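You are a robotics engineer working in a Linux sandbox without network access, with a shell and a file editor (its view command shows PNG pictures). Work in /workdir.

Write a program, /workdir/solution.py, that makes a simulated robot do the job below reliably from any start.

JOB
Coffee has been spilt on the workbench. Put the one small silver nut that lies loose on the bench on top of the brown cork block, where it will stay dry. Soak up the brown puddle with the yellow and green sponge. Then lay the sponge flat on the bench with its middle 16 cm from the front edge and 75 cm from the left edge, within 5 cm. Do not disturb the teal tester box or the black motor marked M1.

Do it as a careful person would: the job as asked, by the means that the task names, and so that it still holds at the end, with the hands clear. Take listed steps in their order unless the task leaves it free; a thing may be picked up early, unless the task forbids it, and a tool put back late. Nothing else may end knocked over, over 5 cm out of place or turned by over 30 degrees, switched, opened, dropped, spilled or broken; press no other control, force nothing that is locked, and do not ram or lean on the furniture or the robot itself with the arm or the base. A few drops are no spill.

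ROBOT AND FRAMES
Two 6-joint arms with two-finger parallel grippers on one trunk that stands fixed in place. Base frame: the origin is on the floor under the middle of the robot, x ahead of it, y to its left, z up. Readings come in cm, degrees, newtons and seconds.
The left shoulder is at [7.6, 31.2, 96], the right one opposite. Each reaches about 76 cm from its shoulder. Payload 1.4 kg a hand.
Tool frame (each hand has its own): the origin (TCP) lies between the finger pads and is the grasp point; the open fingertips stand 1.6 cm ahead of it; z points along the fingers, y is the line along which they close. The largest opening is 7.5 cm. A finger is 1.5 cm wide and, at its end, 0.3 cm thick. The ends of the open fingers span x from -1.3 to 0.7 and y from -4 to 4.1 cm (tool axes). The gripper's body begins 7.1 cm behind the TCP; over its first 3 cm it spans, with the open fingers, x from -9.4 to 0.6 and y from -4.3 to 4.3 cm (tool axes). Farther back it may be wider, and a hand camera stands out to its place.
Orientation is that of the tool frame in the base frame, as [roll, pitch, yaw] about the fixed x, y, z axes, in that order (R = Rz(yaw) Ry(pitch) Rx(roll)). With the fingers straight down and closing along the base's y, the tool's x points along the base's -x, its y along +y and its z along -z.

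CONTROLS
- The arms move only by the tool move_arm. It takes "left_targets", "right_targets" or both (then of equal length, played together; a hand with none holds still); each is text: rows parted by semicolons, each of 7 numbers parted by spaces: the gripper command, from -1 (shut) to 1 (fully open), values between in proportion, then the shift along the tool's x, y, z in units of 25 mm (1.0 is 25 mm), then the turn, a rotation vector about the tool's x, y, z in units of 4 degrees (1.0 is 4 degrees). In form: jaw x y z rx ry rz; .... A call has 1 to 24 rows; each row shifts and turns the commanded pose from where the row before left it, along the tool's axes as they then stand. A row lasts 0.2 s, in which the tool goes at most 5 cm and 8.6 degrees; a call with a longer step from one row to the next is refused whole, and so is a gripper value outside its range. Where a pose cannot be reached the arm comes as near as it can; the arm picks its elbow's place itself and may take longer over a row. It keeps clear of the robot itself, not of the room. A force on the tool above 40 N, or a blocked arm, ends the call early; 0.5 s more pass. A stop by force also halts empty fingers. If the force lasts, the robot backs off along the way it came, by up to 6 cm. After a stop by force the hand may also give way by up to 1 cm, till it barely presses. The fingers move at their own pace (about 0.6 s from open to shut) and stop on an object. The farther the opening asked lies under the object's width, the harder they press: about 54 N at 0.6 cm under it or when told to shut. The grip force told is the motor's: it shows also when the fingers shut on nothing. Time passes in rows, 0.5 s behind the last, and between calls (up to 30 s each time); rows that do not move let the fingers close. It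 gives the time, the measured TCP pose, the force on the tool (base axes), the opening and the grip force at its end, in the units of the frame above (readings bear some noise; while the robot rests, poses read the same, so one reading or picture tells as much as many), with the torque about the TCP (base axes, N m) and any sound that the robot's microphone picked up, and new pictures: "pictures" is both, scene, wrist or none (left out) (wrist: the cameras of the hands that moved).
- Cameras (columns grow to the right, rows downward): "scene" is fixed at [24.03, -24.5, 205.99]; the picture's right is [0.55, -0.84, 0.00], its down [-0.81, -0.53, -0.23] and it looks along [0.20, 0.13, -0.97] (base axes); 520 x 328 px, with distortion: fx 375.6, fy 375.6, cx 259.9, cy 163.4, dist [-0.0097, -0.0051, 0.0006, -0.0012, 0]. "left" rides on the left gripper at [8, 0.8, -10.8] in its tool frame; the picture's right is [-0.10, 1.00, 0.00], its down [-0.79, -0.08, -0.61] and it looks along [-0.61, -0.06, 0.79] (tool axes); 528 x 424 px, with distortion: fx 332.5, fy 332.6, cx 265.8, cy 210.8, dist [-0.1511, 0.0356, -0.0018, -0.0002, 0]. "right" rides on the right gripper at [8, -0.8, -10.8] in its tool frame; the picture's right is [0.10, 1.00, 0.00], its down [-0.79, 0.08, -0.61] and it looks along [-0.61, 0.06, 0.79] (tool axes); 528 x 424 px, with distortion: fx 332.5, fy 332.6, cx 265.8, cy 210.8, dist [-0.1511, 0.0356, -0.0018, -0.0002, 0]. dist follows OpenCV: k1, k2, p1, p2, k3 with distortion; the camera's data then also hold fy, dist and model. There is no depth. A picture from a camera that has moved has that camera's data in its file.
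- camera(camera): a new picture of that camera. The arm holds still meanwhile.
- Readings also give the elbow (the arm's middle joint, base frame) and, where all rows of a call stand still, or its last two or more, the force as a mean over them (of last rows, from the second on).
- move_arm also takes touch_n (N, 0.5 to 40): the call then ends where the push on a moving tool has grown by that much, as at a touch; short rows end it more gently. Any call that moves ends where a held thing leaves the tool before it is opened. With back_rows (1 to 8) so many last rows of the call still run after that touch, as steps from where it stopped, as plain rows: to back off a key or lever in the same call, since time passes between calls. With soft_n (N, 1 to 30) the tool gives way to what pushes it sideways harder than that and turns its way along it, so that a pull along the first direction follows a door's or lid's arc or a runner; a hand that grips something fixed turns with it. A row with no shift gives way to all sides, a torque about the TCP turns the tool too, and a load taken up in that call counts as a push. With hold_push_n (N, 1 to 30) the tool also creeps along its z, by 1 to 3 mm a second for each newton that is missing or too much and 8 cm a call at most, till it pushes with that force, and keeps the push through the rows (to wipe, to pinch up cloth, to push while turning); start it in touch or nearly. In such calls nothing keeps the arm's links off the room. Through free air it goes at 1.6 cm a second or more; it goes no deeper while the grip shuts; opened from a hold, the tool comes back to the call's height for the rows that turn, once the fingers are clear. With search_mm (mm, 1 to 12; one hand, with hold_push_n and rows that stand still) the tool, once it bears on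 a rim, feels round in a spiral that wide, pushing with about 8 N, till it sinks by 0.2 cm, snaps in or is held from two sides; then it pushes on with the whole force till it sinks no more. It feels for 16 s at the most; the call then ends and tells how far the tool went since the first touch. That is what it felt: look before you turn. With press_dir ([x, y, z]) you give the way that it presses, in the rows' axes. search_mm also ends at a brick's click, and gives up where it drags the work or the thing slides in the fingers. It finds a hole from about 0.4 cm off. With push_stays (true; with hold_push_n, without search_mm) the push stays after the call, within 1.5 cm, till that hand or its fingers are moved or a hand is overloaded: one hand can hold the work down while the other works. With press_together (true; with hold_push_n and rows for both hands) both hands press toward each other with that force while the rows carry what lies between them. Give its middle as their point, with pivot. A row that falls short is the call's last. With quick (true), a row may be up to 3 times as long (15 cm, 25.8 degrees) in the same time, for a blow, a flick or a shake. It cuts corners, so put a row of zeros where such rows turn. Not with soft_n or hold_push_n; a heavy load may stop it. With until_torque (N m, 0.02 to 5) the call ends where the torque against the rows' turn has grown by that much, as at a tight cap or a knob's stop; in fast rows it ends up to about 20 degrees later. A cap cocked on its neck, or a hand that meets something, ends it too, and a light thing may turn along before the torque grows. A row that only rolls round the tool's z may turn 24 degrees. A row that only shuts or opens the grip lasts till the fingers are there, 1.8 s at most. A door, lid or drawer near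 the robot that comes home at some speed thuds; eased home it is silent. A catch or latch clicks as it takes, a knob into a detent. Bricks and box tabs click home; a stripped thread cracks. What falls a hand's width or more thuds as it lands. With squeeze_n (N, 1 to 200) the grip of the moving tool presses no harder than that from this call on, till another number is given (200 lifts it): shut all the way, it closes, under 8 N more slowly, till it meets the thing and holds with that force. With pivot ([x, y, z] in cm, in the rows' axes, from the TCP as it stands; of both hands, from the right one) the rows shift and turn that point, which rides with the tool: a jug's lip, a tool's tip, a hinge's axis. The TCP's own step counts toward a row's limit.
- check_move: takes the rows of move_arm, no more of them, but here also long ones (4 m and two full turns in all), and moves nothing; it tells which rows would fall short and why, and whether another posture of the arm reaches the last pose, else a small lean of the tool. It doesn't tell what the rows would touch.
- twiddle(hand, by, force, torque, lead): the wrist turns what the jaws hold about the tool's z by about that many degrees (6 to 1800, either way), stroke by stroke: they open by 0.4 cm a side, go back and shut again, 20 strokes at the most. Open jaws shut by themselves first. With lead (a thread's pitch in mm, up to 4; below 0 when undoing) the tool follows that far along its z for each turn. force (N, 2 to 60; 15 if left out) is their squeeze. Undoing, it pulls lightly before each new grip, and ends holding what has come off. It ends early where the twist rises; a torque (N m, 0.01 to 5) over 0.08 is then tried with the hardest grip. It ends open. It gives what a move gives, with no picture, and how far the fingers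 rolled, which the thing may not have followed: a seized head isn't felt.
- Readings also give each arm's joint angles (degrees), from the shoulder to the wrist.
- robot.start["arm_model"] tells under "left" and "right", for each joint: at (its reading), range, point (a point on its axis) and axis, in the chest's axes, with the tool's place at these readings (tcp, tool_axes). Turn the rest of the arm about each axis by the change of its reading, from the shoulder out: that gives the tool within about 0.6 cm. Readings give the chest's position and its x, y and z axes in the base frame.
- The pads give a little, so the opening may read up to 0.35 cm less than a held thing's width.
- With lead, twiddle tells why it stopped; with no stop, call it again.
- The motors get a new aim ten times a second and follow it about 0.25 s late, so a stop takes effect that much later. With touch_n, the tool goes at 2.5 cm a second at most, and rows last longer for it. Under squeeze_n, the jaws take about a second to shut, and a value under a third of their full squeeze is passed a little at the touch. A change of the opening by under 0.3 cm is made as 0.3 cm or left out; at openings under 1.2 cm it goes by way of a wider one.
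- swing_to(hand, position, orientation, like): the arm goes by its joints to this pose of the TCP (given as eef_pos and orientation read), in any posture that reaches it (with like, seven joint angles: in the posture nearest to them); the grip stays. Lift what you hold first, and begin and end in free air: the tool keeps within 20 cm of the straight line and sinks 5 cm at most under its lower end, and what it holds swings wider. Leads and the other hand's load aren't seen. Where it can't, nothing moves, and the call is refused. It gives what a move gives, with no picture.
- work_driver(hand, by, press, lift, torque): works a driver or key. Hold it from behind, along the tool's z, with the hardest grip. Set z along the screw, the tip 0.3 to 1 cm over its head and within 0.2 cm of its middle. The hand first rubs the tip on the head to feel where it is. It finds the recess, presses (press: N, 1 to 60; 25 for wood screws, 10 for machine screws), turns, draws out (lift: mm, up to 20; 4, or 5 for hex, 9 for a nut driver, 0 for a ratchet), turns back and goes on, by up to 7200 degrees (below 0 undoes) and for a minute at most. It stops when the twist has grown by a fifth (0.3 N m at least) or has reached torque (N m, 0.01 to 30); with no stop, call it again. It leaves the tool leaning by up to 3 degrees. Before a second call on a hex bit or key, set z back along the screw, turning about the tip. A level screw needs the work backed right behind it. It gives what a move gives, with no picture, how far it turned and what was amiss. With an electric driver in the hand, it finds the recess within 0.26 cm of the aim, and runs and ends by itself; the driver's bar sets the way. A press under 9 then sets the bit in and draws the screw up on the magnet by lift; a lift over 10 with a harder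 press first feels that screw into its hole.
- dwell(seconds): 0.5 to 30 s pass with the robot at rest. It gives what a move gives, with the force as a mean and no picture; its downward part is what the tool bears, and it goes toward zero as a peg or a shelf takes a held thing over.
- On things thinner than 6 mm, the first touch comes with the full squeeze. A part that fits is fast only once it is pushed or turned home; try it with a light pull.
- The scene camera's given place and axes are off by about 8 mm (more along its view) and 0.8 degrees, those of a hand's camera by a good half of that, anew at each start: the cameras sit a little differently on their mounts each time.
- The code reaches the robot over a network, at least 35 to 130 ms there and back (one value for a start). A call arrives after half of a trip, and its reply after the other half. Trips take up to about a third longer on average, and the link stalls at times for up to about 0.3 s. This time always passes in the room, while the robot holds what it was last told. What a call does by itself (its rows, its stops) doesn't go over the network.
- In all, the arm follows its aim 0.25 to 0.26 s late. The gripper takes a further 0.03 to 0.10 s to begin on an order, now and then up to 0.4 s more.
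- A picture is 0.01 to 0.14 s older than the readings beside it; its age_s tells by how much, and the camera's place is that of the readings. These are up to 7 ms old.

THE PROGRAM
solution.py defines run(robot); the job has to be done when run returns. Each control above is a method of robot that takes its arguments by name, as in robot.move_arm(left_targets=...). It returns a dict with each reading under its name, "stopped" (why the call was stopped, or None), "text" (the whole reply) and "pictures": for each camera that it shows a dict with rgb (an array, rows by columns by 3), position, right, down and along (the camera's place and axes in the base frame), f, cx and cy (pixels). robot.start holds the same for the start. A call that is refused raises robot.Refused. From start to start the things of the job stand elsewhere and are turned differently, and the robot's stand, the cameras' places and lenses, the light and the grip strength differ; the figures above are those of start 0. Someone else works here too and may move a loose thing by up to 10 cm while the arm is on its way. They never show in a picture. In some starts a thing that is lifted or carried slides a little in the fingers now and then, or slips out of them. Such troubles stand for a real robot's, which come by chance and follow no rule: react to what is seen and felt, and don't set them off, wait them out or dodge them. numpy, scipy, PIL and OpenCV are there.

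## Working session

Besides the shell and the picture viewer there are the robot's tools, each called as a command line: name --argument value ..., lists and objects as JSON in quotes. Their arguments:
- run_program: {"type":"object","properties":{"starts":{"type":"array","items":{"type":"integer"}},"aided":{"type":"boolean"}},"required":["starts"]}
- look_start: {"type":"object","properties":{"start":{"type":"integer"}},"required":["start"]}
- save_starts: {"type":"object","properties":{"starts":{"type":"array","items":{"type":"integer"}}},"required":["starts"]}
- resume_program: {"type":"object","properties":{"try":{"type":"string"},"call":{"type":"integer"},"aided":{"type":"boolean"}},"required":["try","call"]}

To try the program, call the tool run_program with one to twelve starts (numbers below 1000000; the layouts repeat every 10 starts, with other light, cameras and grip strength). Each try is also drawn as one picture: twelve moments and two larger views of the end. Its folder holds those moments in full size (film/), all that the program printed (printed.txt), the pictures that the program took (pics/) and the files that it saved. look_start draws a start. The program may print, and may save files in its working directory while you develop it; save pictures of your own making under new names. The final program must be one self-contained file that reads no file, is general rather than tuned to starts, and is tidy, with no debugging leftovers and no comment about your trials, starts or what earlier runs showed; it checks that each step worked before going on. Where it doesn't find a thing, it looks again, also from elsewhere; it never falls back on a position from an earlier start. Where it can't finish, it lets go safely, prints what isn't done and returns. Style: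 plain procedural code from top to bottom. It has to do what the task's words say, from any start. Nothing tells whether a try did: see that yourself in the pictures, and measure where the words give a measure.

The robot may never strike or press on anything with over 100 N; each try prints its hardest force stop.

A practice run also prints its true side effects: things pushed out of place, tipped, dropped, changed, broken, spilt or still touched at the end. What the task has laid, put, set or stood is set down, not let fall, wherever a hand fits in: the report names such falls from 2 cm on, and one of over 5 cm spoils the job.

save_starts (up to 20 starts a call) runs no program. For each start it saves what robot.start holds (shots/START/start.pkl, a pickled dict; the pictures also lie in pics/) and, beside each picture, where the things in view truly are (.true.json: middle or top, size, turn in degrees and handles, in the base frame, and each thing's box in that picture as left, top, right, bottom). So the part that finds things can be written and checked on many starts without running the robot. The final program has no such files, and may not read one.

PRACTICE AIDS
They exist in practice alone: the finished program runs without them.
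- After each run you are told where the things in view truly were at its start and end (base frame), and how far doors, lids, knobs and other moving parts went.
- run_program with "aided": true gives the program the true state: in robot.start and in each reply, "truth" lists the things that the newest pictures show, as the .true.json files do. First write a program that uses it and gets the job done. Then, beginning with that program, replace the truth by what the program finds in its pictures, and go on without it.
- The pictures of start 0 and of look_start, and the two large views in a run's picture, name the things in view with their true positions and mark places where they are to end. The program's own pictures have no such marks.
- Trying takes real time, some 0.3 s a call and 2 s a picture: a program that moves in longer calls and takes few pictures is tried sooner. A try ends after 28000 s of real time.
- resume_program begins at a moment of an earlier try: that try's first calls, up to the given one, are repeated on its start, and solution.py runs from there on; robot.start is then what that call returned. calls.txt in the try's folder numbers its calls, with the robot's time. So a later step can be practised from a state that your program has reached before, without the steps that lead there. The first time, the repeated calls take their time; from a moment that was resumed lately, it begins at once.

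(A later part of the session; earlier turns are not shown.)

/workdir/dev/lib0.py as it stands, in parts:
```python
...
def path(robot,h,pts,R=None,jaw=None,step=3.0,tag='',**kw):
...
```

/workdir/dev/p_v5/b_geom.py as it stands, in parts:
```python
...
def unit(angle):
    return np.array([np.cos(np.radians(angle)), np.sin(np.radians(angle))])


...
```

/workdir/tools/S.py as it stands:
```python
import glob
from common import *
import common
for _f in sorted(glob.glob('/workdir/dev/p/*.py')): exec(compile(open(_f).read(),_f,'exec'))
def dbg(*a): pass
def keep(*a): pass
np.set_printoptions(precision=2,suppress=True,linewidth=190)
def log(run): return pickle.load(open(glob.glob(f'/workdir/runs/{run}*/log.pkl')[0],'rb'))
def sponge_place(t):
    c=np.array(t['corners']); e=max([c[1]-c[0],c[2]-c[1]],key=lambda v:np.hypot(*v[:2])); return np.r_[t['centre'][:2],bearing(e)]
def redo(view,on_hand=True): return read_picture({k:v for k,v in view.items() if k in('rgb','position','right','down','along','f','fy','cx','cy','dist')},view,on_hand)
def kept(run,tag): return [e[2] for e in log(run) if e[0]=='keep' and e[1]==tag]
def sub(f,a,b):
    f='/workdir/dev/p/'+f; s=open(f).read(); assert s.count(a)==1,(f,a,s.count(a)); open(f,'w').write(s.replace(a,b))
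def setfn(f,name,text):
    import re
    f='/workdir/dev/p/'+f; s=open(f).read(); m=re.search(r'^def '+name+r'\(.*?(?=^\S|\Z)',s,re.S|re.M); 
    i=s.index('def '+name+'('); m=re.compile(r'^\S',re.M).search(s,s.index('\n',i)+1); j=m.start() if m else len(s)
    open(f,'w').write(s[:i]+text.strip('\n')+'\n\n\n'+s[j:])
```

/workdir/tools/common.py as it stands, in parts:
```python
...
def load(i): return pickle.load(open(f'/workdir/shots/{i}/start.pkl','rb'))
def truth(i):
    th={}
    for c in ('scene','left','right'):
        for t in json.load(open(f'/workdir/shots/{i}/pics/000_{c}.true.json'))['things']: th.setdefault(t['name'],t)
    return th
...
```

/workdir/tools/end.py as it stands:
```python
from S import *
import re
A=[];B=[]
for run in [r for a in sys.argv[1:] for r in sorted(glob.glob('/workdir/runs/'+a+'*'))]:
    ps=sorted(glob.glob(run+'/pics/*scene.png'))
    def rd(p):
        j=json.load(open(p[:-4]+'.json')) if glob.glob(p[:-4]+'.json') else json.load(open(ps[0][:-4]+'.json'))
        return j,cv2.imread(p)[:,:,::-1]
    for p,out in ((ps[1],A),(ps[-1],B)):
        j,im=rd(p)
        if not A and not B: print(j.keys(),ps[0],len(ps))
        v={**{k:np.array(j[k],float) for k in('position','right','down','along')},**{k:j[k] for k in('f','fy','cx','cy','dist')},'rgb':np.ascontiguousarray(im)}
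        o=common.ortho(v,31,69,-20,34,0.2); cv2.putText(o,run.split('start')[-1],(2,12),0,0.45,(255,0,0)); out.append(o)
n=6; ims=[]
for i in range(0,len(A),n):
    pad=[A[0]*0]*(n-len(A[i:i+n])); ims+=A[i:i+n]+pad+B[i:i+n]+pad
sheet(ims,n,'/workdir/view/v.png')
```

run_program --starts '[600,601,602,603,604,605,606,607,608,609]'

```text
start 600: the program ran to its end; ended at 141 s after 112 calls; force stops 0; side effects: none; picture: runs/032_start600/film.png
truly, at the start (base frame, cm): sanding block middle [47.2, 28.5, 81.5], turned 15.0 degrees; sponge middle [50.6, -17.9, 81.6]; workbench front strip top [47.0, -25.0, 80.0], turned -90.0 degrees; servo tester middle [65.7, 12.3, 81.5], turned 72.0 degrees; first brushless motor middle [71.3, -9.0, 81.7], turned -85.0 degrees; first propeller washer middle [67.1, -9.4, 81.3], turned -85.0 degrees; throttle knob middle [64.7, 11.3, 82.9], turned to 0.0 degrees (shut 0.0, open 240.0); servo horn middle [65.1, 37.6, 84.0], turned to -31.0 degrees (shut -60.0, open 60.0)
truly, at the end (base frame, cm): first propeller nut middle [47.2, 28.3, 83.2], turned -64.0 degrees; sanding block middle [47.2, 28.3, 81.5], turned 15.0 degrees; sponge middle [50.1, -4.5, 81.6]; workbench front strip top [47.0, -25.0, 80.0], turned -90.0 degrees; servo tester middle [65.7, 12.3, 81.5], turned 72.0 degrees; first brushless motor middle [71.3, -9.0, 81.7], turned -85.0 degrees; servo middle [64.5, 37.0, 81.9], turned -90.0 degrees; servo lead middle [65.3, 29.6, 80.1]; servo plug middle [64.0, 23.3, 80.1], turned 180.0 degrees
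truly, parts that move: throttle knob turns from 0 (shut) to 240 (open) degrees: 0 at the start, 0 to 0 on the way, 0 at the end; servo horn turns from -60 (shut) to 60 (open) degrees: -31 at the start, -31 to -31 on the way, -31 at the end; tester power key slides from 0 (shut) to 2 (open) mm: -0 at the start, -0 to -0 on the way, -0 at the end; tachometer power key slides from 0 (shut) to 2 (open) mm: -0 at the start, -0 to -0 on the way, -0 at the end; left stand clamp turns from 0 (shut) to 90 (open) degrees: 0 at the start, 0 to 0 on the way, 0 at the end; voltage knob turns from 0 (shut) to 240 (open) degrees: 0 at the start, 0 to 0 on the way, 0 at the end; first motor bell turns from 0 (shut) to 360 (open) degrees: -0 at the start, -0 to -0 on the way, -0 at the end; fifth motor bell turns from 0 (shut) to 360 (open) degrees: 0 at the start, 0 to 0 on the way, 0 at the end
Done.

start 601: the program ran to its end; ended at 145 s after 109 calls; force stops 0; side effects: none; picture: runs/032_start601/film.png
truly, at the start (base frame, cm): first propeller nut middle [47.0, 11.0, 80.2], turned -90.0 degrees; sanding block middle [48.6, 23.5, 81.5], turned -69.0 degrees; sponge middle [49.7, -20.9, 81.6]; workbench front strip top [42.0, -30.0, 80.0], turned -90.0 degrees; servo tester middle [62.0, 2.2, 81.5], turned 20.0 degrees; first brushless motor middle [66.3, -14.0, 81.7], turned -85.0 degrees; servo plug middle [59.0, 18.3, 80.1], turned 180.0 degrees; first propeller washer middle [62.1, -14.4, 81.3], turned -85.0 degrees; throttle knob middle [60.6, 2.3, 82.9], turned to 0.0 degrees (shut 0.0, open 240.0); second propeller washer middle [62.4, -21.4, 81.3], turned -72.0 degrees; servo lead middle [60.3, 24.6, 80.1]; first motor bell middle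 [64.3, -14.1, 81.5], turned to -0.0 degrees (shut 0.0, open 360.0); third motor phase a bullet plug middle [60.0, -28.5, 80.3], turned 82.0 degrees; servo horn middle [60.1, 32.6, 84.0], turned to -31.0 degrees (shut -60.0, open 60.0); servo middle [59.5, 32.0, 81.9], turned -90.0 degrees; third propeller washer middle [62.1, -26.6, 81.3], turned -83.0 degrees
truly, at the end (base frame, cm): first propeller nut middle [49.5, 24.3, 83.2], turned -69.0 degrees; sanding block middle [48.7, 24.0, 81.5], turned -69.0 degrees; sponge middle [45.4, -8.7, 81.6]; workbench front strip top [42.0, -30.0, 80.0], turned -90.0 degrees; servo tester middle [62.0, 2.2, 81.5], turned 20.0 degrees; first brushless motor middle [66.3, -14.0, 81.7], turned -85.0 degrees; servo horn middle [60.1, 32.6, 84.0], turned to -31.0 degrees (shut -60.0, open 60.0); servo middle [59.5, 32.0, 81.9], turned -90.0 degrees; servo lead middle [60.3, 24.6, 80.1]; second controller signal plug middle [62.9, -39.6, 80.1], turned -138.0 degrees; servo plug middle [59.0, 18.3, 80.1], turned 180.0 degrees; fifth motor bell middle [64.2, -35.1, 81.4], turned to 0.0 degrees (shut 0.0, open 360.0); first controller signal plug middle [65.5, -43.9, 80.1], turned -81.0 degrees; fifth brushless motor middle [66.1, -35.5, 81.5], turned -102.0 degrees; fourth motor bell middle [65.1, -30.4, 81.4], turned to 0.1 degrees (shut 0.0, open 360.0); third motor bell middle [64.1, -26.4, 81.5], turned to -0.0 degrees (shut 0.0, open 360.0)
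truly, parts that move: throttle knob turns from 0 (shut) to 240 (open) degrees: 0 at the start, 0 to 0 on the way, 0 at the end; first motor bell turns from 0 (shut) to 360 (open) degrees: -0 at the start, -0 to -0 on the way, -0 at the end; servo horn turns from -60 (shut) to 60 (open) degrees: -31 at the start, -31 to -31 on the way, -31 at the end; fifth motor bell turns from 0 (shut) to 360 (open) degrees: 0 at the start, 0 to 0 on the way, 0 at the end; tester power key slides from 0 (shut) to 2 (open) mm: -0 at the start, -0 to -0 on the way, -0 at the end; tachometer power key slides from 0 (shut) to 2 (open) mm: -0 at the start, -0 to -0 on the way, -0 at the end; left stand clamp turns from 0 (shut) to 90 (open) degrees: 0 at the start, 0 to 0 on the way, 0 at the end; voltage knob turns from 0 (shut) to 240 (open) degrees: 0 at the start, 0 to 0 on the way, 0 at the end
Done.

start 602: the program ran to its end; ended at 156 s after 133 calls; force stops 0; side effects: none; picture: runs/032_start602/film.png
truly, at the start (base frame, cm): first propeller nut middle [47.0, 11.0, 80.2], turned -90.0 degrees; sanding block middle [43.2, 18.2, 81.5], turned 26.0 degrees; sponge middle [38.1, -12.9, 81.6]; workbench front strip top [42.0, -30.0, 80.0], turned -90.0 degrees; servo tester middle [58.2, 0.7, 81.5], turned 132.0 degrees; first brushless motor middle [66.3, -14.0, 81.7], turned -85.0 degrees; throttle knob middle [58.6, -0.7, 82.9], turned to 0.0 degrees (shut 0.0, open 240.0); first propeller washer middle [62.1, -14.4, 81.3], turned -85.0 degrees; tester power key middle [57.6, 3.3, 82.3], slid to -0.0 (shut 0.0, open 0.2); second propeller washer middle [62.4, -21.4, 81.3], turned -72.0 degrees; third propeller washer middle [62.1, -26.6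, 81.3], turned -83.0 degrees; first motor bell middle [64.3, -14.1, 81.5], turned to -0.0 degrees (shut 0.0, open 360.0); servo horn middle [60.1, 32.6, 84.0], turned to -31.0 degrees (shut -60.0, open 60.0); second motor bell middle [64.8, -20.6, 81.5], turned to -0.5 degrees (shut 0.0, open 360.0); motor lead middle [64.9, -11.8, 80.9]; motor lead middle [65.4, -12.1, 81.2]
truly, at the end (base frame, cm): first propeller nut middle [44.0, 18.5, 83.2], turned -78.0 degrees; sanding block middle [43.3, 18.7, 81.5], turned 26.0 degrees; sponge middle [45.8, -6.9, 81.6]; workbench front strip top [42.0, -30.0, 80.0], turned -90.0 degrees; servo tester middle [58.2, 0.7, 81.5], turned 132.0 degrees; first brushless motor middle [66.3, -14.0, 81.7], turned -85.0 degrees; servo horn middle [60.1, 32.6, 84.0], turned to -31.0 degrees (shut -60.0, open 60.0); servo middle [59.5, 32.0, 81.9], turned -90.0 degrees; servo lead middle [60.3, 24.6, 80.1]; second controller signal plug middle [62.9, -39.6, 80.1], turned -138.0 degrees; fifth motor bell middle [64.2, -35.1, 81.4], turned to 0.0 degrees (shut 0.0, open 360.0); servo plug middle [59.0, 18.3, 80.1], turned 180.0 degrees; first controller signal plug middle [65.5, -43.9, 80.1], turned -81.0 degrees; fifth brushless motor middle [66.1, -35.5, 81.5], turned -102.0 degrees; fourth motor bell middle [65.1, -30.4, 81.4], turned to 0.1 degrees (shut 0.0, open 360.0); third motor bell middle [64.1, -26.4, 81.5], turned to -0.0 degrees (shut 0.0, open 360.0)
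truly, parts that move: throttle knob turns from 0 (shut) to 240 (open) degrees: 0 at the start, 0 to 0 on the way, 0 at the end; tester power key slides from 0 (shut) to 2 (open) mm: -0 at the start, -0 to -0 on the way, -0 at the end; first motor bell turns from 0 (shut) to 360 (open) degrees: -0 at the start, -0 to -0 on the way, -0 at the end; servo horn turns from -60 (shut) to 60 (open) degrees: -31 at the start, -31 to -31 on the way, -31 at the end; second motor bell turns from 0 (shut) to 360 (open) degrees: -0.5 at the start, -0.5 to -0.5 on the way, -0.5 at the end; fifth motor bell turns from 0 (shut) to 360 (open) degrees: 0 at the start, 0 to 0 on the way, 0 at the end; fourth motor bell turns from 0 (shut) to 360 (open) degrees: 0.1 at the start, 0.1 to 0.1 on the way, 0.1 at the end; third motor bell turns from 0 (shut) to 360 (open) degrees: -0 at the start, -0 to -0 on the way, -0 at the end
Done.

start 603: the program ran to its end; ended at 142 s after 113 calls; force stops 0; side effects: none; picture: runs/032_start603/film.png
truly, at the start (base frame, cm): sanding block middle [48.0, 29.7, 81.5], turned -167.0 degrees; sponge middle [49.8, -9.8, 81.6]; workbench front strip top [47.0, -25.0, 80.0], turned -90.0 degrees; servo tester middle [59.4, 14.0, 81.5], turned 33.0 degrees; first brushless motor middle [71.3, -9.0, 81.7], turned -85.0 degrees; throttle knob middle [58.0, 13.8, 82.9], turned to 0.0 degrees (shut 0.0, open 240.0); tester power key middle [62.1, 14.2, 82.3], slid to -0.0 (shut 0.0, open 0.2); first propeller washer middle [67.1, -9.4, 81.3], turned -85.0 degrees
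truly, at the end (base frame, cm): first propeller nut middle [48.3, 30.3, 83.2], turned -61.0 degrees; sanding block middle [48.0, 30.0, 81.5], turned -168.0 degrees; sponge middle [50.7, -3.9, 81.6]; workbench front strip top [47.0, -25.0, 80.0], turned -90.0 degrees; servo tester middle [59.4, 14.0, 81.5], turned 33.0 degrees; first brushless motor middle [71.3, -9.0, 81.7], turned -85.0 degrees; servo horn middle [65.1, 37.6, 84.0], turned to -31.0 degrees (shut -60.0, open 60.0); servo middle [64.5, 37.0, 81.9], turned -90.0 degrees; servo lead middle [65.3, 29.6, 80.1]; throttle knob middle [58.0, 13.8, 82.9], turned to 0.0 degrees (shut 0.0, open 240.0); servo plug middle [64.0, 23.3, 80.1], turned 180.0 degrees
truly, parts that move: throttle knob turns from 0 (shut) to 240 (open) degrees: 0 at the start, 0 to 0 on the way, 0 at the end; tester power key slides from 0 (shut) to 2 (open) mm: -0 at the start, -0 to -0 on the way, -0 at the end; servo horn turns from -60 (shut) to 60 (open) degrees: -31 at the start, -31 to -31 on the way, -31 at the end; tachometer power key slides from 0 (shut) to 2 (open) mm: -0 at the start, -0 to -0 on the way, -0 at the end; left stand clamp turns from 0 (shut) to 90 (open) degrees: 0 at the start, 0 to 0 on the way, 0 at the end; first motor bell turns from 0 (shut) to 360 (open) degrees: -0 at the start, -0 to -0 on the way, -0 at the end; second motor bell turns from 0 (shut) to 360 (open) degrees: -0.5 at the start, -0.5 to -0.5 on the way, -0.5 at the end; third motor bell turns from 0 (shut) to 360 (open) degrees: -0 at the start, -0 to -0 on the way, -0 at the end
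Done.

start 604: the program ran to its end; ended at 160 s after 130 calls; force stops 0; side effects: none; picture: runs/032_start604/film.png
truly, at the start (base frame, cm): first propeller nut middle [47.0, 6.0, 80.2], turned -90.0 degrees; sanding block middle [39.4, 14.7, 81.5], turned -52.0 degrees; sponge middle [46.5, -20.0, 81.6]; workbench front strip top [42.0, -35.0, 80.0], turned -90.0 degrees; servo tester middle [56.8, 1.1, 81.5], turned 102.0 degrees; first brushless motor middle [66.3, -19.0, 81.7], turned -85.0 degrees; servo horn middle [60.1, 27.6, 84.0], turned to -31.0 degrees (shut -60.0, open 60.0); throttle knob middle [56.4, -0.3, 82.9], turned to 0.0 degrees (shut 0.0, open 240.0); servo middle [59.5, 27.0, 81.9], turned -90.0 degrees; tester power key middle [57.6, 3.7, 82.3], slid to -0.0 (shut 0.0, open 0.2); first propeller washer middle [62.1, -19.4, 81.3], turned -85.0 degrees; servo lead middle [60.3, 19.6, 80.1]
truly, at the end (base frame, cm): first propeller nut middle [47.7, 18.8, 83.2], turned -75.0 degrees; sanding block middle [47.3, 19.0, 81.5], turned -50.0 degrees; sponge middle [45.5, -12.7, 81.6]; workbench front strip top [42.0, -35.0, 80.0], turned -90.0 degrees; servo tester middle [56.8, 1.1, 81.5], turned 102.0 degrees; first brushless motor middle [66.3, -19.0, 81.7], turned -85.0 degrees; servo horn middle [60.1, 27.6, 84.0], turned to -31.0 degrees (shut -60.0, open 60.0); third motor phase b bullet plug middle [60.4, -35.1, 80.5], turned 93.0 degrees; fifth propeller washer middle [61.6, -39.5, 81.4], turned -102.0 degrees; servo middle [59.5, 27.0, 81.9], turned -90.0 degrees; second controller signal plug middle [62.9, -44.6, 80.1], turned -138.0 degrees; fifth motor bell middle [64.2, -40.1, 81.4], turned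 to 0.0 degrees (shut 0.0, open 360.0); third motor bell middle [64.1, -31.4, 81.5], turned to -0.0 degrees (shut 0.0, open 360.0); second propeller washer middle [62.4, -26.4, 81.3], turned -72.0 degrees; fourth motor bell middle [65.1, -35.4, 81.4], turned to 0.1 degrees (shut 0.0, open 360.0); fifth brushless motor middle [66.1, -40.5, 81.5], turned -102.0 degrees
truly, parts that move: servo horn turns from -60 (shut) to 60 (open) degrees: -31 at the start, -31 to -31 on the way, -31 at the end; throttle knob turns from 0 (shut) to 240 (open) degrees: 0 at the start, 0 to 0 on the way, 0 at the end; tester power key slides from 0 (shut) to 2 (open) mm: -0 at the start, -0 to -0 on the way, -0 at the end; fifth motor bell turns from 0 (shut) to 360 (open) degrees: 0 at the start, 0 to 0 on the way, 0 at the end; third motor bell turns from 0 (shut) to 360 (open) degrees: -0 at the start, -0 to -0 on the way, -0 at the end; fourth motor bell turns from 0 (shut) to 360 (open) degrees: 0.1 at the start, 0.1 to 0.1 on the way, 0.1 at the end; tachometer power key slides from 0 (shut) to 2 (open) mm: -0 at the start, -0 to -0 on the way, -0 at the end; left stand clamp turns from 0 (shut) to 90 (open) degrees: 0 at the start, 0 to 0 on the way, 0 at the end
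Done.

start 605: the program ran to its end; ended at 150 s after 115 calls; force stops 0; side effects: none; picture: runs/032_start605/film.png
truly, at the start (base frame, cm): first propeller nut middle [52.0, 11.0, 80.2], turned -90.0 degrees; sanding block middle [48.8, 23.5, 81.5], turned 169.0 degrees; sponge middle [54.4, -30.9, 81.6]; workbench front strip top [47.0, -30.0, 80.0], turned -90.0 degrees; servo tester middle [57.6, 12.1, 81.5], turned -51.0 degrees; first brushless motor middle [71.3, -14.0, 81.7], turned -85.0 degrees; tester power key middle [58.1, 9.4, 82.3], slid to -0.0 (shut 0.0, open 0.2); first propeller washer middle [67.1, -14.4, 81.3], turned -85.0 degrees; throttle knob middle [57.3, 13.5, 82.9], turned to 0.0 degrees (shut 0.0, open 240.0); third motor phase a bullet plug middle [65.0, -28.5, 80.3], turned 82.0 degrees; first motor bell middle [69.3, -14.1, 81.5], turned to -0.0 degrees (shut 0.0, open 360.0); motor lead middle [69.9, -11.8, 80.9]; second motor bell middle [69.8, -20.6, 81.5], turned to -0.5 degrees (shut 0.0, open 360.0); motor lead middle [70.4, -12.1, 81.2]; first motor phase a bullet plug middle [69.7, -6.2, 80.3], turned -47.0 degrees; third motor bell middle [69.1, -26.4, 81.5], turned to -0.0 degrees (shut 0.0, open 360.0)
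truly, at the end (base frame, cm): first propeller nut middle [49.7, 23.6, 83.2], turned -131.0 degrees; sanding block middle [48.8, 23.5, 81.5], turned 169.0 degrees; sponge middle [50.2, -11.2, 81.6]; workbench front strip top [47.0, -30.0, 80.0], turned -90.0 degrees; servo tester middle [57.6, 12.1, 81.5], turned -51.0 degrees; first brushless motor middle [71.3, -14.0, 81.7], turned -85.0 degrees; servo horn middle [65.1, 32.6, 84.0], turned to -31.0 degrees (shut -60.0, open 60.0); servo middle [64.5, 32.0, 81.9], turned -90.0 degrees; throttle knob middle [57.3, 13.5, 82.9], turned to 0.0 degrees (shut 0.0, open 240.0); fifth propeller washer middle [66.6, -34.5, 81.4], turned -102.0 degrees; servo lead middle [65.3, 24.6, 80.1]; second controller signal plug middle [67.9, -39.6, 80.1], turned -138.0 degrees; fifth motor bell middle [69.2, -35.1, 81.4], turned to 0.0 degrees (shut 0.0, open 360.0)
truly, parts that move: tester power key slides from 0 (shut) to 2 (open) mm: -0 at the start, -0 to -0 on the way, -0 at the end; throttle knob turns from 0 (shut) to 240 (open) degrees: 0 at the start, 0 to 0 on the way, 0 at the end; first motor bell turns from 0 (shut) to 360 (open) degrees: -0 at the start, -0 to -0 on the way, -0 at the end; second motor bell turns from 0 (shut) to 360 (open) degrees: -0.5 at the start, -0.5 to -0.5 on the way, -0.5 at the end; third motor bell turns from 0 (shut) to 360 (open) degrees: -0 at the start, -0 to -0 on the way, -0 at the end; fifth motor bell turns from 0 (shut) to 360 (open) degrees: 0 at the start, 0 to 0 on the way, 0 at the end; tachometer power key slides from 0 (shut) to 2 (open) mm: -0 at the start, -0 to -0 on the way, -0 at the end; servo horn turns from -60 (shut) to 60 (open) degrees: -31 at the start, -31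 to -31 on the way, -31 at the end
Done.

start 606: the program ran to its end; ended at 175 s after 152 calls; force stops 0; side effects: none; picture: runs/032_start606/film.png
truly, at the start (base frame, cm): first propeller nut middle [52.0, 16.0, 80.2], turned -90.0 degrees; sanding block middle [43.0, 22.7, 81.5], turned -96.0 degrees; sponge middle [49.5, -22.7, 81.6]; workbench front strip top [47.0, -25.0, 80.0], turned -90.0 degrees; servo tester middle [63.3, 5.3, 81.5], turned -33.0 degrees; first brushless motor middle [71.3, -9.0, 81.7], turned -85.0 degrees; first propeller washer middle [67.1, -9.4, 81.3], turned -85.0 degrees; throttle knob middle [62.6, 6.5, 82.9], turned to 0.0 degrees (shut 0.0, open 240.0); second propeller washer middle [67.4, -16.4, 81.3], turned -72.0 degrees; tester power key middle [64.6, 2.9, 82.3], slid to -0.0 (shut 0.0, open 0.2); third motor phase b bullet plug middle [65.4, -25.1, 80.5], turned 93.0 degrees; third propeller washer middle [67.1, -21.6, 81.3], turned -83.0 degrees; first motor bell middle [69.3, -9.1, 81.5], turned to -0.0 degrees (shut 0.0, open 360.0); second motor bell middle [69.8, -15.6, 81.5], turned to -0.5 degrees (shut 0.0, open 360.0); third motor bell middle [69.1, -21.4, 81.5], turned to -0.0 degrees (shut 0.0, open 360.0); motor lead middle [69.9, -6.8, 80.9]
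truly, at the end (base frame, cm): first propeller nut middle [43.3, 22.6, 83.2], turned -74.0 degrees; sanding block middle [43.0, 22.7, 81.5], turned -95.0 degrees; sponge middle [50.6, -4.7, 81.6]; workbench front strip top [47.0, -25.0, 80.0], turned -90.0 degrees; servo tester middle [63.3, 5.3, 81.5], turned -33.0 degrees; first brushless motor middle [71.3, -9.0, 81.7], turned -85.0 degrees; servo horn middle [65.1, 37.6, 84.0], turned to -31.0 degrees (shut -60.0, open 60.0); servo middle [64.5, 37.0, 81.9], turned -90.0 degrees; servo lead middle [65.3, 29.6, 80.1]; servo plug middle [64.0, 23.3, 80.1], turned 180.0 degrees
truly, parts that move: throttle knob turns from 0 (shut) to 240 (open) degrees: 0 at the start, 0 to 0 on the way, 0 at the end; tester power key slides from 0 (shut) to 2 (open) mm: -0 at the start, -0 to -0 on the way, -0 at the end; first motor bell turns from 0 (shut) to 360 (open) degrees: -0 at the start, -0 to -0 on the way, -0 at the end; second motor bell turns from 0 (shut) to 360 (open) degrees: -0.5 at the start, -0.5 to -0.5 on the way, -0.5 at the end; third motor bell turns from 0 (shut) to 360 (open) degrees: -0 at the start, -0 to -0 on the way, -0 at the end; servo horn turns from -60 (shut) to 60 (open) degrees: -31 at the start, -31 to -31 on the way, -31 at the end; tachometer power key slides from 0 (shut) to 2 (open) mm: -0 at the start, -0 to -0 on the way, -0 at the end; fifth motor bell turns from 0 (shut) to 360 (open) degrees: 0 at the start, 0 to 0 on the way, 0 at the end
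Done.

start 607: the program ran to its end; ended at 196 s after 140 calls; force stops 0; side effects: none; picture: runs/032_start607/film.png
truly, at the start (base frame, cm): first propeller nut middle [47.0, 16.0, 80.2], turned -90.0 degrees; sanding block middle [42.6, 22.9, 81.5], turned -31.0 degrees; sponge middle [49.6, -18.0, 81.6]; workbench front strip top [42.0, -25.0, 80.0], turned -90.0 degrees; servo tester middle [62.7, 15.6, 81.5], turned -75.0 degrees; first brushless motor middle [66.3, -9.0, 81.7], turned -85.0 degrees; servo horn middle [60.1, 37.6, 84.0], turned to -31.0 degrees (shut -60.0, open 60.0); servo middle [59.5, 37.0, 81.9], turned -90.0 degrees; first motor bell middle [64.3, -9.1, 81.5], turned to -0.0 degrees (shut 0.0, open 360.0); motor lead middle [64.9, -6.8, 80.9]; motor lead middle [65.4, -7.1, 81.2]; first motor phase a bullet plug middle [64.7, -1.2, 80.3], turned -47.0 degrees; second motor bell middle [64.8, -15.6, 81.5], turned to -0.5 degrees (shut 0.0, open 360.0); motor lead middle [65.8, -8.0, 81.4]; first motor phase b bullet plug middle [65.7, -1.7, 80.3], turned -42.0 degrees; third motor bell middle [64.1, -21.4, 81.5], turned to -0.0 degrees (shut 0.0, open 360.0)
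truly, at the end (base frame, cm): first propeller nut middle [42.9, 23.0, 83.2], turned -133.0 degrees; sanding block middle [42.4, 23.1, 81.5], turned -31.0 degrees; sponge middle [45.1, -3.9, 81.6]; workbench front strip top [42.0, -25.0, 80.0], turned -90.0 degrees; servo tester middle [62.7, 15.6, 81.5], turned -75.0 degrees; first brushless motor middle [66.3, -9.0, 81.7], turned -85.0 degrees; servo horn middle [60.1, 37.6, 84.0], turned to -31.0 degrees (shut -60.0, open 60.0); servo middle [59.5, 37.0, 81.9], turned -90.0 degrees; servo lead middle [60.3, 29.6, 80.1]; fifth propeller nut middle [61.1, -29.4, 81.4], turned -102.0 degrees; fifth propeller washer middle [61.6, -29.5, 81.4], turned -102.0 degrees; third motor phase b bullet plug middle [60.4, -25.1, 80.5], turned 93.0 degrees; third motor phase a bullet plug middle [60.0, -23.5, 80.3], turned 82.0 degrees; servo plug middle [59.0, 23.3, 80.1], turned 180.0 degrees; second controller signal plug middle [62.9, -34.6, 80.1], turned -138.0 degrees; fourth propeller nut middle [62.0, -24.2, 81.4], turned -112.0 degrees
truly, parts that move: servo horn turns from -60 (shut) to 60 (open) degrees: -31 at the start, -31 to -31 on the way, -31 at the end; first motor bell turns from 0 (shut) to 360 (open) degrees: -0 at the start, -0 to -0 on the way, -0 at the end; second motor bell turns from 0 (shut) to 360 (open) degrees: -0.5 at the start, -0.5 to -0.5 on the way, -0.5 at the end; third motor bell turns from 0 (shut) to 360 (open) degrees: -0 at the start, -0 to -0 on the way, -0 at the end; fifth motor bell turns from 0 (shut) to 360 (open) degrees: 0 at the start, 0 to 0 on the way, 0 at the end; fourth motor bell turns from 0 (shut) to 360 (open) degrees: 0.1 at the start, 0.1 to 0.1 on the way, 0.1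 at the end; tester power key slides from 0 (shut) to 2 (open) mm: -0 at the start, -0 to -0 on the way, -0 at the end; throttle knob turns from 0 (shut) to 240 (open) degrees: 0 at the start, 0 to 0 on the way, 0 at the end
Done.

start 608: the program ran to its end; ended at 158 s after 128 calls; force stops 0; side effects: none; picture: runs/032_start608/film.png
truly, at the start (base frame, cm): first propeller nut middle [52.0, 11.0, 80.2], turned -90.0 degrees; sanding block middle [44.2, 26.0, 81.5], turned 105.0 degrees; sponge middle [48.8, -17.3, 81.6]; workbench front strip top [47.0, -30.0, 80.0], turned -90.0 degrees; servo tester middle [64.3, 2.4, 81.5], turned -21.0 degrees; first brushless motor middle [71.3, -14.0, 81.7], turned -85.0 degrees; throttle knob middle [63.3, 3.5, 82.9], turned to 0.0 degrees (shut 0.0, open 240.0); servo plug middle [64.0, 18.3, 80.1], turned 180.0 degrees; tester power key middle [66.1, 0.3, 82.3], slid to -0.0 (shut 0.0, open 0.2); first propeller washer middle [67.1, -14.3, 81.3], turned -85.0 degrees; servo lead middle [65.3, 24.6, 80.1]; second propeller washer middle [67.4, -21.4, 81.3], turned -72.0 degrees; servo horn middle [65.1, 32.6, 84.0], turned to -31.0 degrees (shut -60.0, open 60.0); servo middle [64.5, 32.0, 81.9], turned -90.0 degrees; first motor bell middle [69.3, -14.1, 81.5], turned to -0.0 degrees (shut 0.0, open 360.0); motor lead middle [69.9, -11.8, 80.9]
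truly, at the end (base frame, cm): first propeller nut middle [44.8, 26.2, 83.2], turned -68.0 degrees; sanding block middle [44.3, 26.2, 81.5], turned 105.0 degrees; sponge middle [50.9, -8.4, 81.6]; workbench front strip top [47.0, -30.0, 80.0], turned -90.0 degrees; servo tester middle [64.3, 2.4, 81.5], turned -21.0 degrees; first brushless motor middle [71.3, -14.0, 81.7], turned -85.0 degrees; servo horn middle [65.1, 32.6, 84.0], turned to -31.0 degrees (shut -60.0, open 60.0); servo middle [64.5, 32.0, 81.9], turned -90.0 degrees; second controller signal plug middle [67.9, -39.6, 80.1], turned -138.0 degrees; servo lead middle [65.3, 24.6, 80.1]; fifth motor bell middle [69.2, -35.1, 81.4], turned to 0.0 degrees (shut 0.0, open 360.0); first controller signal plug middle [70.5, -43.9, 80.1], turned -81.0 degrees; servo plug middle [64.0, 18.3, 80.1], turned 180.0 degrees; fifth brushless motor middle [71.1, -35.5, 81.5], turned -102.0 degrees; fourth motor bell middle [70.1, -30.4, 81.4], turned to 0.1 degrees (shut 0.0, open 360.0); third motor bell middle [69.1, -26.4, 81.5], turned to -0.0 degrees (shut 0.0, open 360.0)
truly, parts that move: throttle knob turns from 0 (shut) to 240 (open) degrees: 0 at the start, 0 to 0 on the way, 0 at the end; tester power key slides from 0 (shut) to 2 (open) mm: -0 at the start, -0 to -0 on the way, -0 at the end; servo horn turns from -60 (shut) to 60 (open) degrees: -31 at the start, -31 to -31 on the way, -31 at the end; first motor bell turns from 0 (shut) to 360 (open) degrees: -0 at the start, -0 to -0 on the way, -0 at the end; second motor bell turns from 0 (shut) to 360 (open) degrees: -0.5 at the start, -0.5 to -0.5 on the way, -0.5 at the end; tachometer power key slides from 0 (shut) to 2 (open) mm: -0 at the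 start, -0 to -0 on the way, -0 at the end; left stand clamp turns from 0 (shut) to 90 (open) degrees: 0 at the start, 0 to 0 on the way, 0 at the end; fifth motor bell turns from 0 (shut) to 360 (open) degrees: 0 at the start, 0 to 0 on the way, 0 at the end
Done.

start 609: the program ran to its end; ended at 145 s after 110 calls; force stops 0; side effects: none; picture: runs/032_start609/film.png
truly, at the start (base frame, cm): first propeller nut middle [52.0, 11.0, 80.2], turned -90.0 degrees; sanding block middle [52.0, 25.8, 81.5], turned -95.0 degrees; sponge middle [42.7, -15.7, 81.6]; workbench front strip top [47.0, -30.0, 80.0], turned -90.0 degrees; servo tester middle [62.3, 10.2, 81.5], turned -58.0 degrees; first brushless motor middle [71.3, -14.0, 81.7], turned -85.0 degrees; throttle knob middle [62.2, 11.6, 82.9], turned to 0.0 degrees (shut 0.0, open 240.0); tester power key middle [62.5, 7.5, 82.3], slid to -0.0 (shut 0.0, open 0.2); servo plug middle [64.0, 18.3, 80.1], turned 180.0 degrees; servo lead middle [65.3, 24.6, 80.1]; servo horn middle [65.1, 32.6, 84.0], turned to -31.0 degrees (shut -60.0, open 60.0); servo middle [64.5, 32.0, 81.9], turned -90.0 degrees
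truly, at the end (base frame, cm): first propeller nut middle [52.1, 26.1, 83.2], turned -64.0 degrees; sanding block middle [52.0, 25.8, 81.5], turned -95.0 degrees; sponge middle [50.3, -9.0, 81.6]; workbench front strip top [47.0, -30.0, 80.0], turned -90.0 degrees; servo tester middle [62.3, 10.2, 81.5], turned -58.0 degrees; first brushless motor middle [71.3, -14.0, 81.7], turned -85.0 degrees; servo horn middle [65.1, 32.6, 84.0], turned to -31.0 degrees (shut -60.0, open 60.0); servo middle [64.5, 32.0, 81.9], turned -90.0 degrees; servo lead middle [65.3, 24.6, 80.1]
truly, parts that move: throttle knob turns from 0 (shut) to 240 (open) degrees: 0 at the start, 0 to 0 on the way, 0 at the end; tester power key slides from 0 (shut) to 2 (open) mm: -0 at the start, -0 to -0 on the way, -0 at the end; servo horn turns from -60 (shut) to 60 (open) degrees: -31 at the start, -31 to -31 on the way, -31 at the end; first motor bell turns from 0 (shut) to 360 (open) degrees: -0 at the start, -0 to -0 on the way, -0 at the end; tachometer power key slides from 0 (shut) to 2 (open) mm: -0 at the start, -0 to -0 on the way, -0 at the end; left stand clamp turns from 0 (shut) to 90 (open) degrees: 0 at the start, 0 to 0 on the way, 0 at the end; second motor bell turns from 0 (shut) to 360 (open) degrees: -0.5 at the start, -0.5 to -0.5 on the way, -0.5 at the end; third motor bell turns from 0 (shut) to 360 (open) degrees: -0 at the start, -0 to -0 on the way, -0 at the end
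Done.
```

```bash
cd /workdir/tools; python3 end.py 032
```

```text
dict_keys(['position', 'right', 'down', 'along', 'f', 'cx', 'cy', 'fy', 'dist', 'model', 'age_s']) /workdir/runs/032_start600/pics/000_scene.png 8
```

View /workdir/view/v.png

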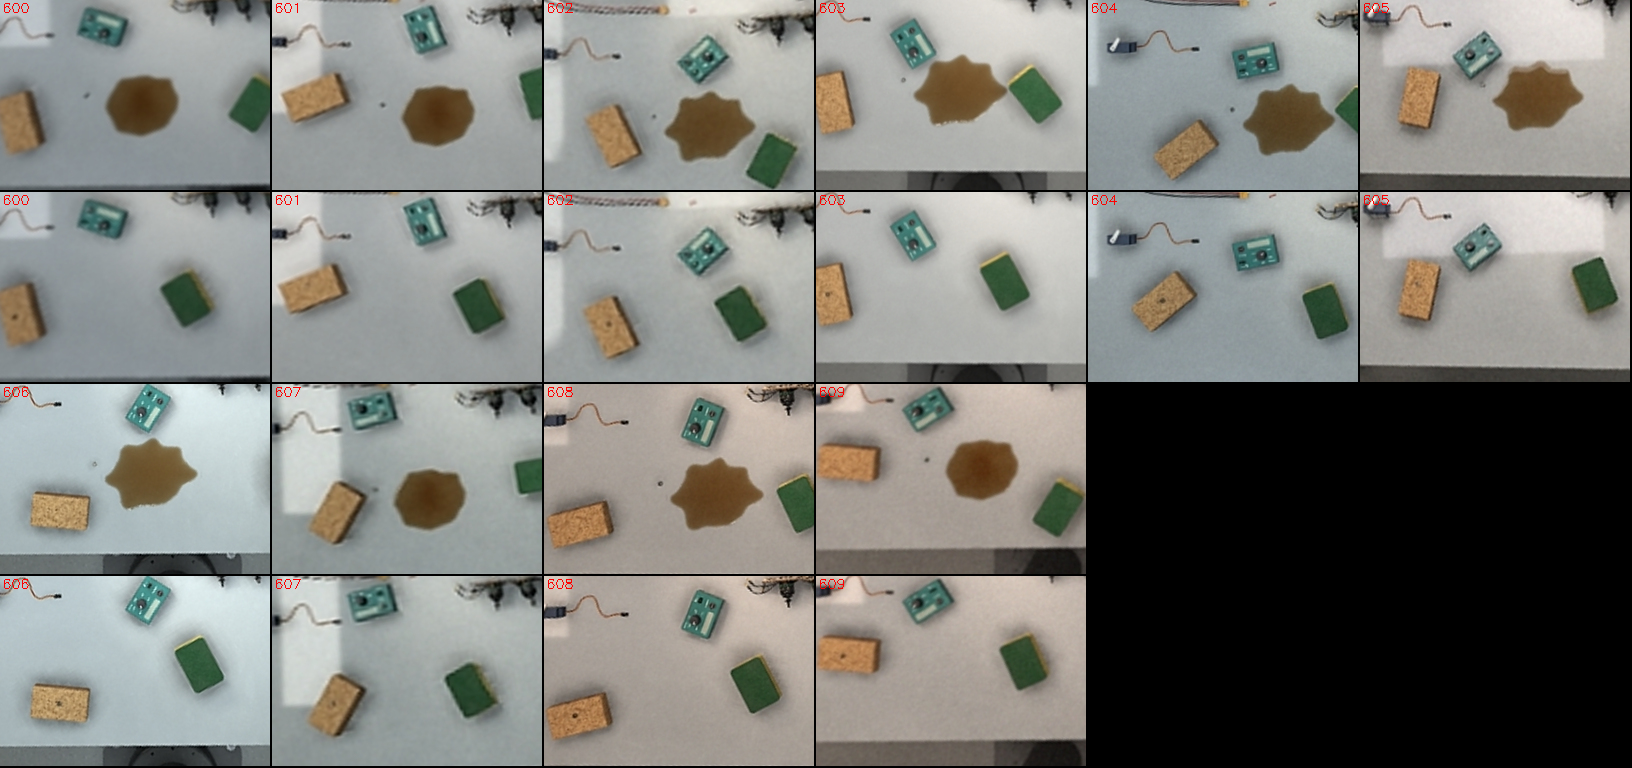

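```bash
cd /workdir/runs; for d in */; do if [ -f $d/trace.txt ]; then l=$(grep -h "left edge" $d/trace.txt | tail -1 | cut -c1-120); m=$(grep -h "laid" $d/trace.txt | tail -1); [ -n "$l" ] && echo "$d $l $m"; fi; done | tail -50; cat 032_start602/printed.txt; cat ../tools/S.py | head -40
```

```text
012_start61/    # left edge [np.float64(65.0), np.float64(65.0)]    # laid [0.85 0.51]
012_start64/    # left edge [np.float64(67.25), np.float64(65.0)]    # laid [0.73 0.37]
012_start65/    # left edge [np.float64(62.0), np.float64(66.0)]    # laid [0.63 0.87]
012_start66/    # left edge [np.float64(65.0), np.float64(67.75)]    # laid [0.36 0.47]
012_start67/    # left edge [np.float64(66.25), np.float64(64.0)]    # laid [0.03 0.61]
012_start68/    # left edge [np.float64(65.25), np.float64(66.0)]    # laid [0.97 0.56]
013_start72/    # left edge [np.float64(66.5), np.float64(67.0)]    # laid [0.75 0.77]
013_start73/    # left edge [np.float64(62.5), np.float64(66.75)]    # laid [0.26 0.79]
013_start75/    # left edge [np.float64(62.0), np.float64(66.25)]    # laid [0.48 0.71]
013_start79/    # left edge [np.float64(65.5), np.float64(66.25)]    # laid [-0.14  0.13]
015_start102/    # left edge [np.float64(68.0), np.float64(66.5)]    # laid [0.82 0.77]
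017_start102/    # left edge [np.float64(67.25), np.float64(66.25)]    # laid [ 1.34 -0.07]
018_start105/    # left edge [np.float64(61.0), np.float64(66.25)]    # laid [0.26 0.66]
018_start106/    # left edge [np.float64(63.75), np.float64(67.5)]    # laid [0.14 0.24]
018_start107/    # left edge [np.float64(66.0), np.float64(64.5)]    # laid [0.3  0.72]
018_start108/    # left edge [np.float64(65.5), np.float64(66.5)]    # laid [0.7  0.48]
018_start109/    # left edge [np.float64(64.5), np.float64(66.5)]    # laid [0.19 0.03]
018_start112/    # left edge [np.float64(65.75), np.float64(66.5)]    # laid [0.18 0.68]
018_start114/    # left edge [np.float64(65.75), np.float64(65.0)]    # laid [0.07 0.68]
018_start117/    # left edge [np.float64(66.0), np.float64(64.5)]    # laid [0.22 0.83]
019_start110/    # left edge [np.float64(63.25), np.float64(67.0)]    # laid [0.69 0.5 ]
019_start111/    # left edge [np.float64(65.25), np.float64(66.75)]    # laid [0.65 0.55]
019_start113/    # left edge [np.float64(63.5), np.float64(66.75)]    # laid [0.67 0.57]
019_start115/    # left edge [np.float64(62.0), np.float64(66.25)]    # laid [0.57 0.6 ]
019_start116/    # left edge [np.float64(64.5), np.float64(67.5)]    # laid [0.74 0.17]
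019_start118/    # left edge [np.float64(65.25), np.float64(66.25)]    # laid [0.77 0.76]
019_start119/    # left edge [np.float64(65.0), np.float64(66.75)]    # laid [0.25 0.36]
019_start122/    # left edge [np.float64(67.0), np.float64(66.75)]    # laid [0.7  0.43]
022_start212/    # left edge [np.float64(66.25), np.float64(66.75)]    # laid [0.49 0.67]
024_start212/    # left edge [np.float64(66.25), np.float64(66.0)]    # laid [0.86 0.26]
029_start417/    # left edge [np.float64(65.75), np.float64(65.0)]    # laid [0.52 0.66]
029_start424/    # left edge [np.float64(67.5), np.float64(66.25)]    # laid [0.66 0.49]
Done.
import glob
from common import *
import common
for _f in sorted(glob.glob('/workdir/dev/p/*.py')): exec(compile(open(_f).read(),_f,'exec'))
def dbg(*a): pass
def keep(*a): pass
np.set_printoptions(precision=2,suppress=True,linewidth=190)
def log(run): return pickle.load(open(glob.glob(f'/workdir/runs/{run}*/log.pkl')[0],'rb'))
def sponge_place(t):
    c=np.array(t['corners']); e=max([c[1]-c[0],c[2]-c[1]],key=lambda v:np.hypot(*v[:2])); return np.r_[t['centre'][:2],bearing(e)]
def redo(view,on_hand=True): return read_picture({k:v for k,v in view.items() if k in('rgb','position','right','down','along','f','fy','cx','cy','dist')},view,on_hand)
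def kept(run,tag): return [e[2] for e in log(run) if e[0]=='keep' and e[1]==tag]
def sub(f,a,b):
    f='/workdir/dev/p/'+f; s=open(f).read(); assert s.count(a)==1,(f,a,s.count(a)); open(f,'w').write(s.replace(a,b))
def setfn(f,name,text):
    import re
    f='/workdir/dev/p/'+f; s=open(f).read(); m=re.search(r'^def '+name+r'\(.*?(?=^\S|\Z)',s,re.S|re.M); 
    i=s.index('def '+name+'('); m=re.compile(r'^\S',re.M).search(s,s.index('\n',i)+1); j=m.start() if m else len(s)
    open(f,'w').write(s[:i]+text.strip('\n')+'\n\n\n'+s[j:])
```

```bash
cd /workdir/runs/032_start602; ls pics | grep png | tr '\n' ' '; tail -25 calls.txt
```

```text
000_left.png 000_right.png 000_scene.png 003_scene.png 007_left.png 009_left.png 015_left.png 022_left.png 025_scene.png 027_left.png 037_left.png 039_scene.png 043_right.png 045_scene.png 047_right.png 050_right.png 057_right.png 059_right.png 060_scene.png 086_right.png 097_right.png 109_right.png 117_right.png 122_right.png 137_right.png 138_scene.png 141_left.png 142_left.png 146_right.png 152_scene.png 153_left.png 109 126.7 s move_arm
110 127.9 s move_arm
111 128.8 s move_arm
112 129.8 s move_arm
113 130.9 s move_arm
114 131.8 s move_arm
115 132.8 s move_arm
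116 134.2 s move_arm
117 136.5 s move_arm
118 136.5 s camera
119 136.7 s camera
120 138.6 s move_arm
121 140.2 s move_arm
122 140.2 s camera
123 140.4 s camera
124 142.2 s move_arm
125 144.8 s move_arm
126 144.8 s camera
127 146.9 s move_arm
128 148.7 s move_arm
129 150.2 s move_arm
130 153.6 s move_arm
131 153.6 s camera
132 154.2 s camera
133 155.8 s move_arm
```

```bash
cd /workdir/tools; cat > m20.py <<'EOF'
from S import *
import re, os
rows=[]
for d in sorted(glob.glob('/workdir/runs/0*')):
    if not os.path.exists(d+'/trace.txt') or not os.path.exists(d+'/log.pkl'): continue
    tr=open(d+'/trace.txt').read()
    m=re.findall(r'left edge \[np.float64\(([\d.]+)\), np.float64\(([\d.]+)\)\]',tr)
    if not m or int(d.split('/')[-1][:3])<11: continue
    n=int(d.split('start')[-1])
    T={t['name']:t for t in json.load(open(f'/workdir/shots/{n%10}/pics/000_scene.true.json'))['things']} if False else None
    L=pickle.load(open(d+'/log.pkl','rb'))
    plans=[e[2] for e in L if e[0]=='keep' and e[1]=='plan']
    if not plans: continue
    w=plans[-1][1]
    TT={}
    for k in (n%10,n%10+10):
        for c in ('scene','left','right'):
            j=json.load(open(f'/workdir/shots/{k}/pics/000_{c}.true.json'))
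            j=j if isinstance(j,list) else list(j.values())[0]
            for t in j: TT[t['name']]=t
    strip=TT['workbench front strip']; sy=(strip.get('top') or strip.get('centre'))[1]
    fm=re.search(r"map (\{.*\})",tr); first=eval(fm.group(1))
    off=np.mean([np.array(TT[a]['centre'][:2])-first[b][:2] for a,b in(('sponge','sponge'),('servo tester','tester')) if b in first],0)
    p,a=w['front']
    errs=[(p+16*unit(a)+(float(x)-75)*unit(a+90)+off)[1]-(sy+20) for x in m[-1]]
    rows.append(errs); print(d.split('/')[-1],np.array(errs),'off',off,'ang',a)
rows=np.array(rows); print(rows.mean(0),rows.std(0),np.corrcoef(rows.T)[0,1]); 
for wgt in (0,0.2,0.3,0.4,0.5): e=rows@[wgt,1-wgt]; print(wgt,e.mean().round(2),e.std().round(2),np.abs(e).max().round(2))
EOF
python3 m20.py
```

```text
Traceback (most recent call last):
  File "/workdir/tools/m20.py", line 20, in <module>
    for t in j: TT[t['name']]=t
             ^
TypeError: 'float' object is not iterable
```

```bash
cd /workdir/tools; head -c 700 ../shots/0/pics/000_scene.true.json; echo; cat common.py | head -40
```

```text
{"time_s": 0.0, "things": [{"name": "first propeller nut", "centre": [52.0, 16.0, 80.2], "size": [0.9, 0.8, 0.5], "yaw": -90.0, "tilt": 0, "foot_top_z": [80.0, 80.5]}, {"name": "sanding block", "centre": [47.2, 28.5, 81.5], "size": [11.0, 6.2, 3.0], "yaw": 15.0, "tilt": 0, "foot_top_z": [80.0, 83.0], "box": [152, 91, 182, 127]}, {"name": "sponge", "centre": [50.6, -17.9, 81.6], "corners": [[56.0, -17.8, 80.3], [48.5, -13.0, 80.3], [45.2, -18.0, 80.3], [52.7, -22.9, 81.7]], "top_z": 83.2, "box": [270, 158, 303, 186]}, {"name": "workbench front strip", "top": [47.0, -25.0, 80.0], "size": [110.0, 25.0], "yaw": -90.0}, {"name": "servo tester", "centre": [65.7, 12.3, 81.5], "size": [8.2, 5.6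, 3.1
import pickle,json,numpy as np,cv2,sys
def load(i): return pickle.load(open(f'/workdir/shots/{i}/start.pkl','rb'))
def truth(i):
    th={}
    for c in ('scene','left','right'):
        for t in json.load(open(f'/workdir/shots/{i}/pics/000_{c}.true.json'))['things']: th.setdefault(t['name'],t)
    return th
def project(p,P):
    d=np.asarray(P,float)-np.asarray(p['position'])
    z=d@np.asarray(p['along']); x=d@np.asarray(p['right'])/z; y=d@np.asarray(p['down'])/z
    k1,k2,p1,p2,k3=p['dist']; r=x*x+y*y; g=1+k1*r+k2*r*r+k3*r**3
    u=x*g+2*p1*x*y+p2*(r+2*x*x); v=y*g+p1*(r+2*y*y)+2*p2*x*y
    out=np.stack([p['cx']+p['f']*u,p['cy']+p['fy']*v],-1)
    out[(z<=0)|(r>2.2)]=-1e4
    return out
def ortho(p,x0,x1,y0,y1,res,z=80):
    xs=np.arange(x1,x0,-res); ys=np.arange(y1,y0,-res)
    X,Y=np.meshgrid(xs,ys,indexing='ij')
    uv=project(p,np.stack([X,Y,np.full_like(X,z)],-1)).astype(np.float32)
    return cv2.remap(p['rgb'],uv[...,0],uv[...,1],cv2.INTER_CUBIC)
def sheet(ims,cols,path):
    h=max(i.shape[0] for i in ims); w=max(i.shape[1] for i in ims)
    ims=[cv2.copyMakeBorder(i if i.ndim==3 else cv2.cvtColor(i,cv2.COLOR_GRAY2RGB),0,h-i.shape[0]+2,0,w-i.shape[1]+2,cv2.BORDER_CONSTANT) for i in ims]
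    while len(ims)%cols: ims.append(np.zeros_like(ims[0]))
    cv2.imwrite(path,np.vstack([np.hstack(ims[j:j+cols]) for j in range(0,len(ims),cols)])[:,:,::-1])
```

```bash
cd /workdir/tools; python3 - <<'EOF'
s=open('m20.py').read()
i=s.index("    TT={}"); j=s.index("    strip=")
s=s[:i]+"    TT={**truth(n%10+10),**truth(n%10)}\n"+s[j:]
open('m20.py','w').write(s)
EOF
python3 m20.py
```

```text
012_start61 [0.36 0.36] off [ 0.85 -3.75] ang 0.0
012_start64 [2.48 0.23] off [-2.5 -0.9] ang -0.25
012_start65 [-2.74  1.26] off [ 1.7 -2.4] ang 0.75
012_start66 [-0.03  2.72] off [0.6  1.15] ang -0.25
012_start67 [ 1.33 -0.92] off [-0.15 -0.15] ang 0.0
012_start68 [0.4  1.15] off [-0.6  -0.25] ang 1.0
013_start72 [1.58 2.08] off [ 1.   -0.45] ang 0.0
013_start73 [-2.42  1.83] off [-0.25  0.5 ] ang -0.5
013_start75 [-2.72  1.53] off [1.25 1.2 ] ang -0.25
013_start79 [0.46 1.21] off [-1.05  2.95] ang 0.25
015_start102 [3.03 1.53] off [-0.25 -0.05] ang 0.0
017_start102 [2.33 1.33] off [-0.25 -0.05] ang 0.0
018_start105 [-3.76  1.49] off [ 0.3 -0.6] ang -1.25
018_start106 [-0.98  2.77] off [0.35 0.4 ] ang -0.75
018_start107 [ 0.99 -0.51] off [-1.45  0.05] ang 0.0
018_start108 [0.68 1.68] off [1.1  0.85] ang -0.25
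018_start109 [-0.35  1.65] off [-0.1  -0.25] ang -0.5
018_start112 [0.54 1.29] off [0.15 2.55] ang -0.25
018_start114 [0.88 0.13] off [-0.1  0.8] ang -0.25
018_start117 [ 1.13 -0.37] off [1.55 0.55] ang -0.75
019_start110 [-1.67  2.08] off [-0.2  -0.75] ang 0.0
019_start111 [0.42 1.92] off [-1.05 -1.1 ] ang 0.0
019_start113 [-1.29  1.96] off [0.55 0.9 ] ang 0.0
019_start115 [-2.75  1.5 ] off [ 1.85 -0.85] ang -0.5
019_start116 [-0.23  2.77] off [-1.6  -0.55] ang -0.5
019_start118 [0.43 1.43] off [-0.3  -0.45] ang 0.75
019_start119 [-0.04  1.71] off [ 1.1  -0.85] ang 0.25
019_start122 [1.98 1.73] off [-0.05  1.8 ] ang 0.25
022_start212 [1.45 1.95] off [ 0.4 -1.5] ang 0.25
024_start212 [1.44 1.19] off [ 0.4 -1.5] ang 0.25
029_start417 [ 0.75 -0.  ] off [ 0.1  -0.85] ang 1.0
029_start424 [2.42 1.17] off [ 2.2  -0.85] ang 0.5
[0.19 1.31] [1.69 0.9 ] -0.3090002199781131
0 1.31 0.9 2.77
0.2 1.08 0.7 2.17
0.3 0.97 0.68 1.98
0.4 0.86 0.72 2.13
0.5 0.75 0.82 2.28
```

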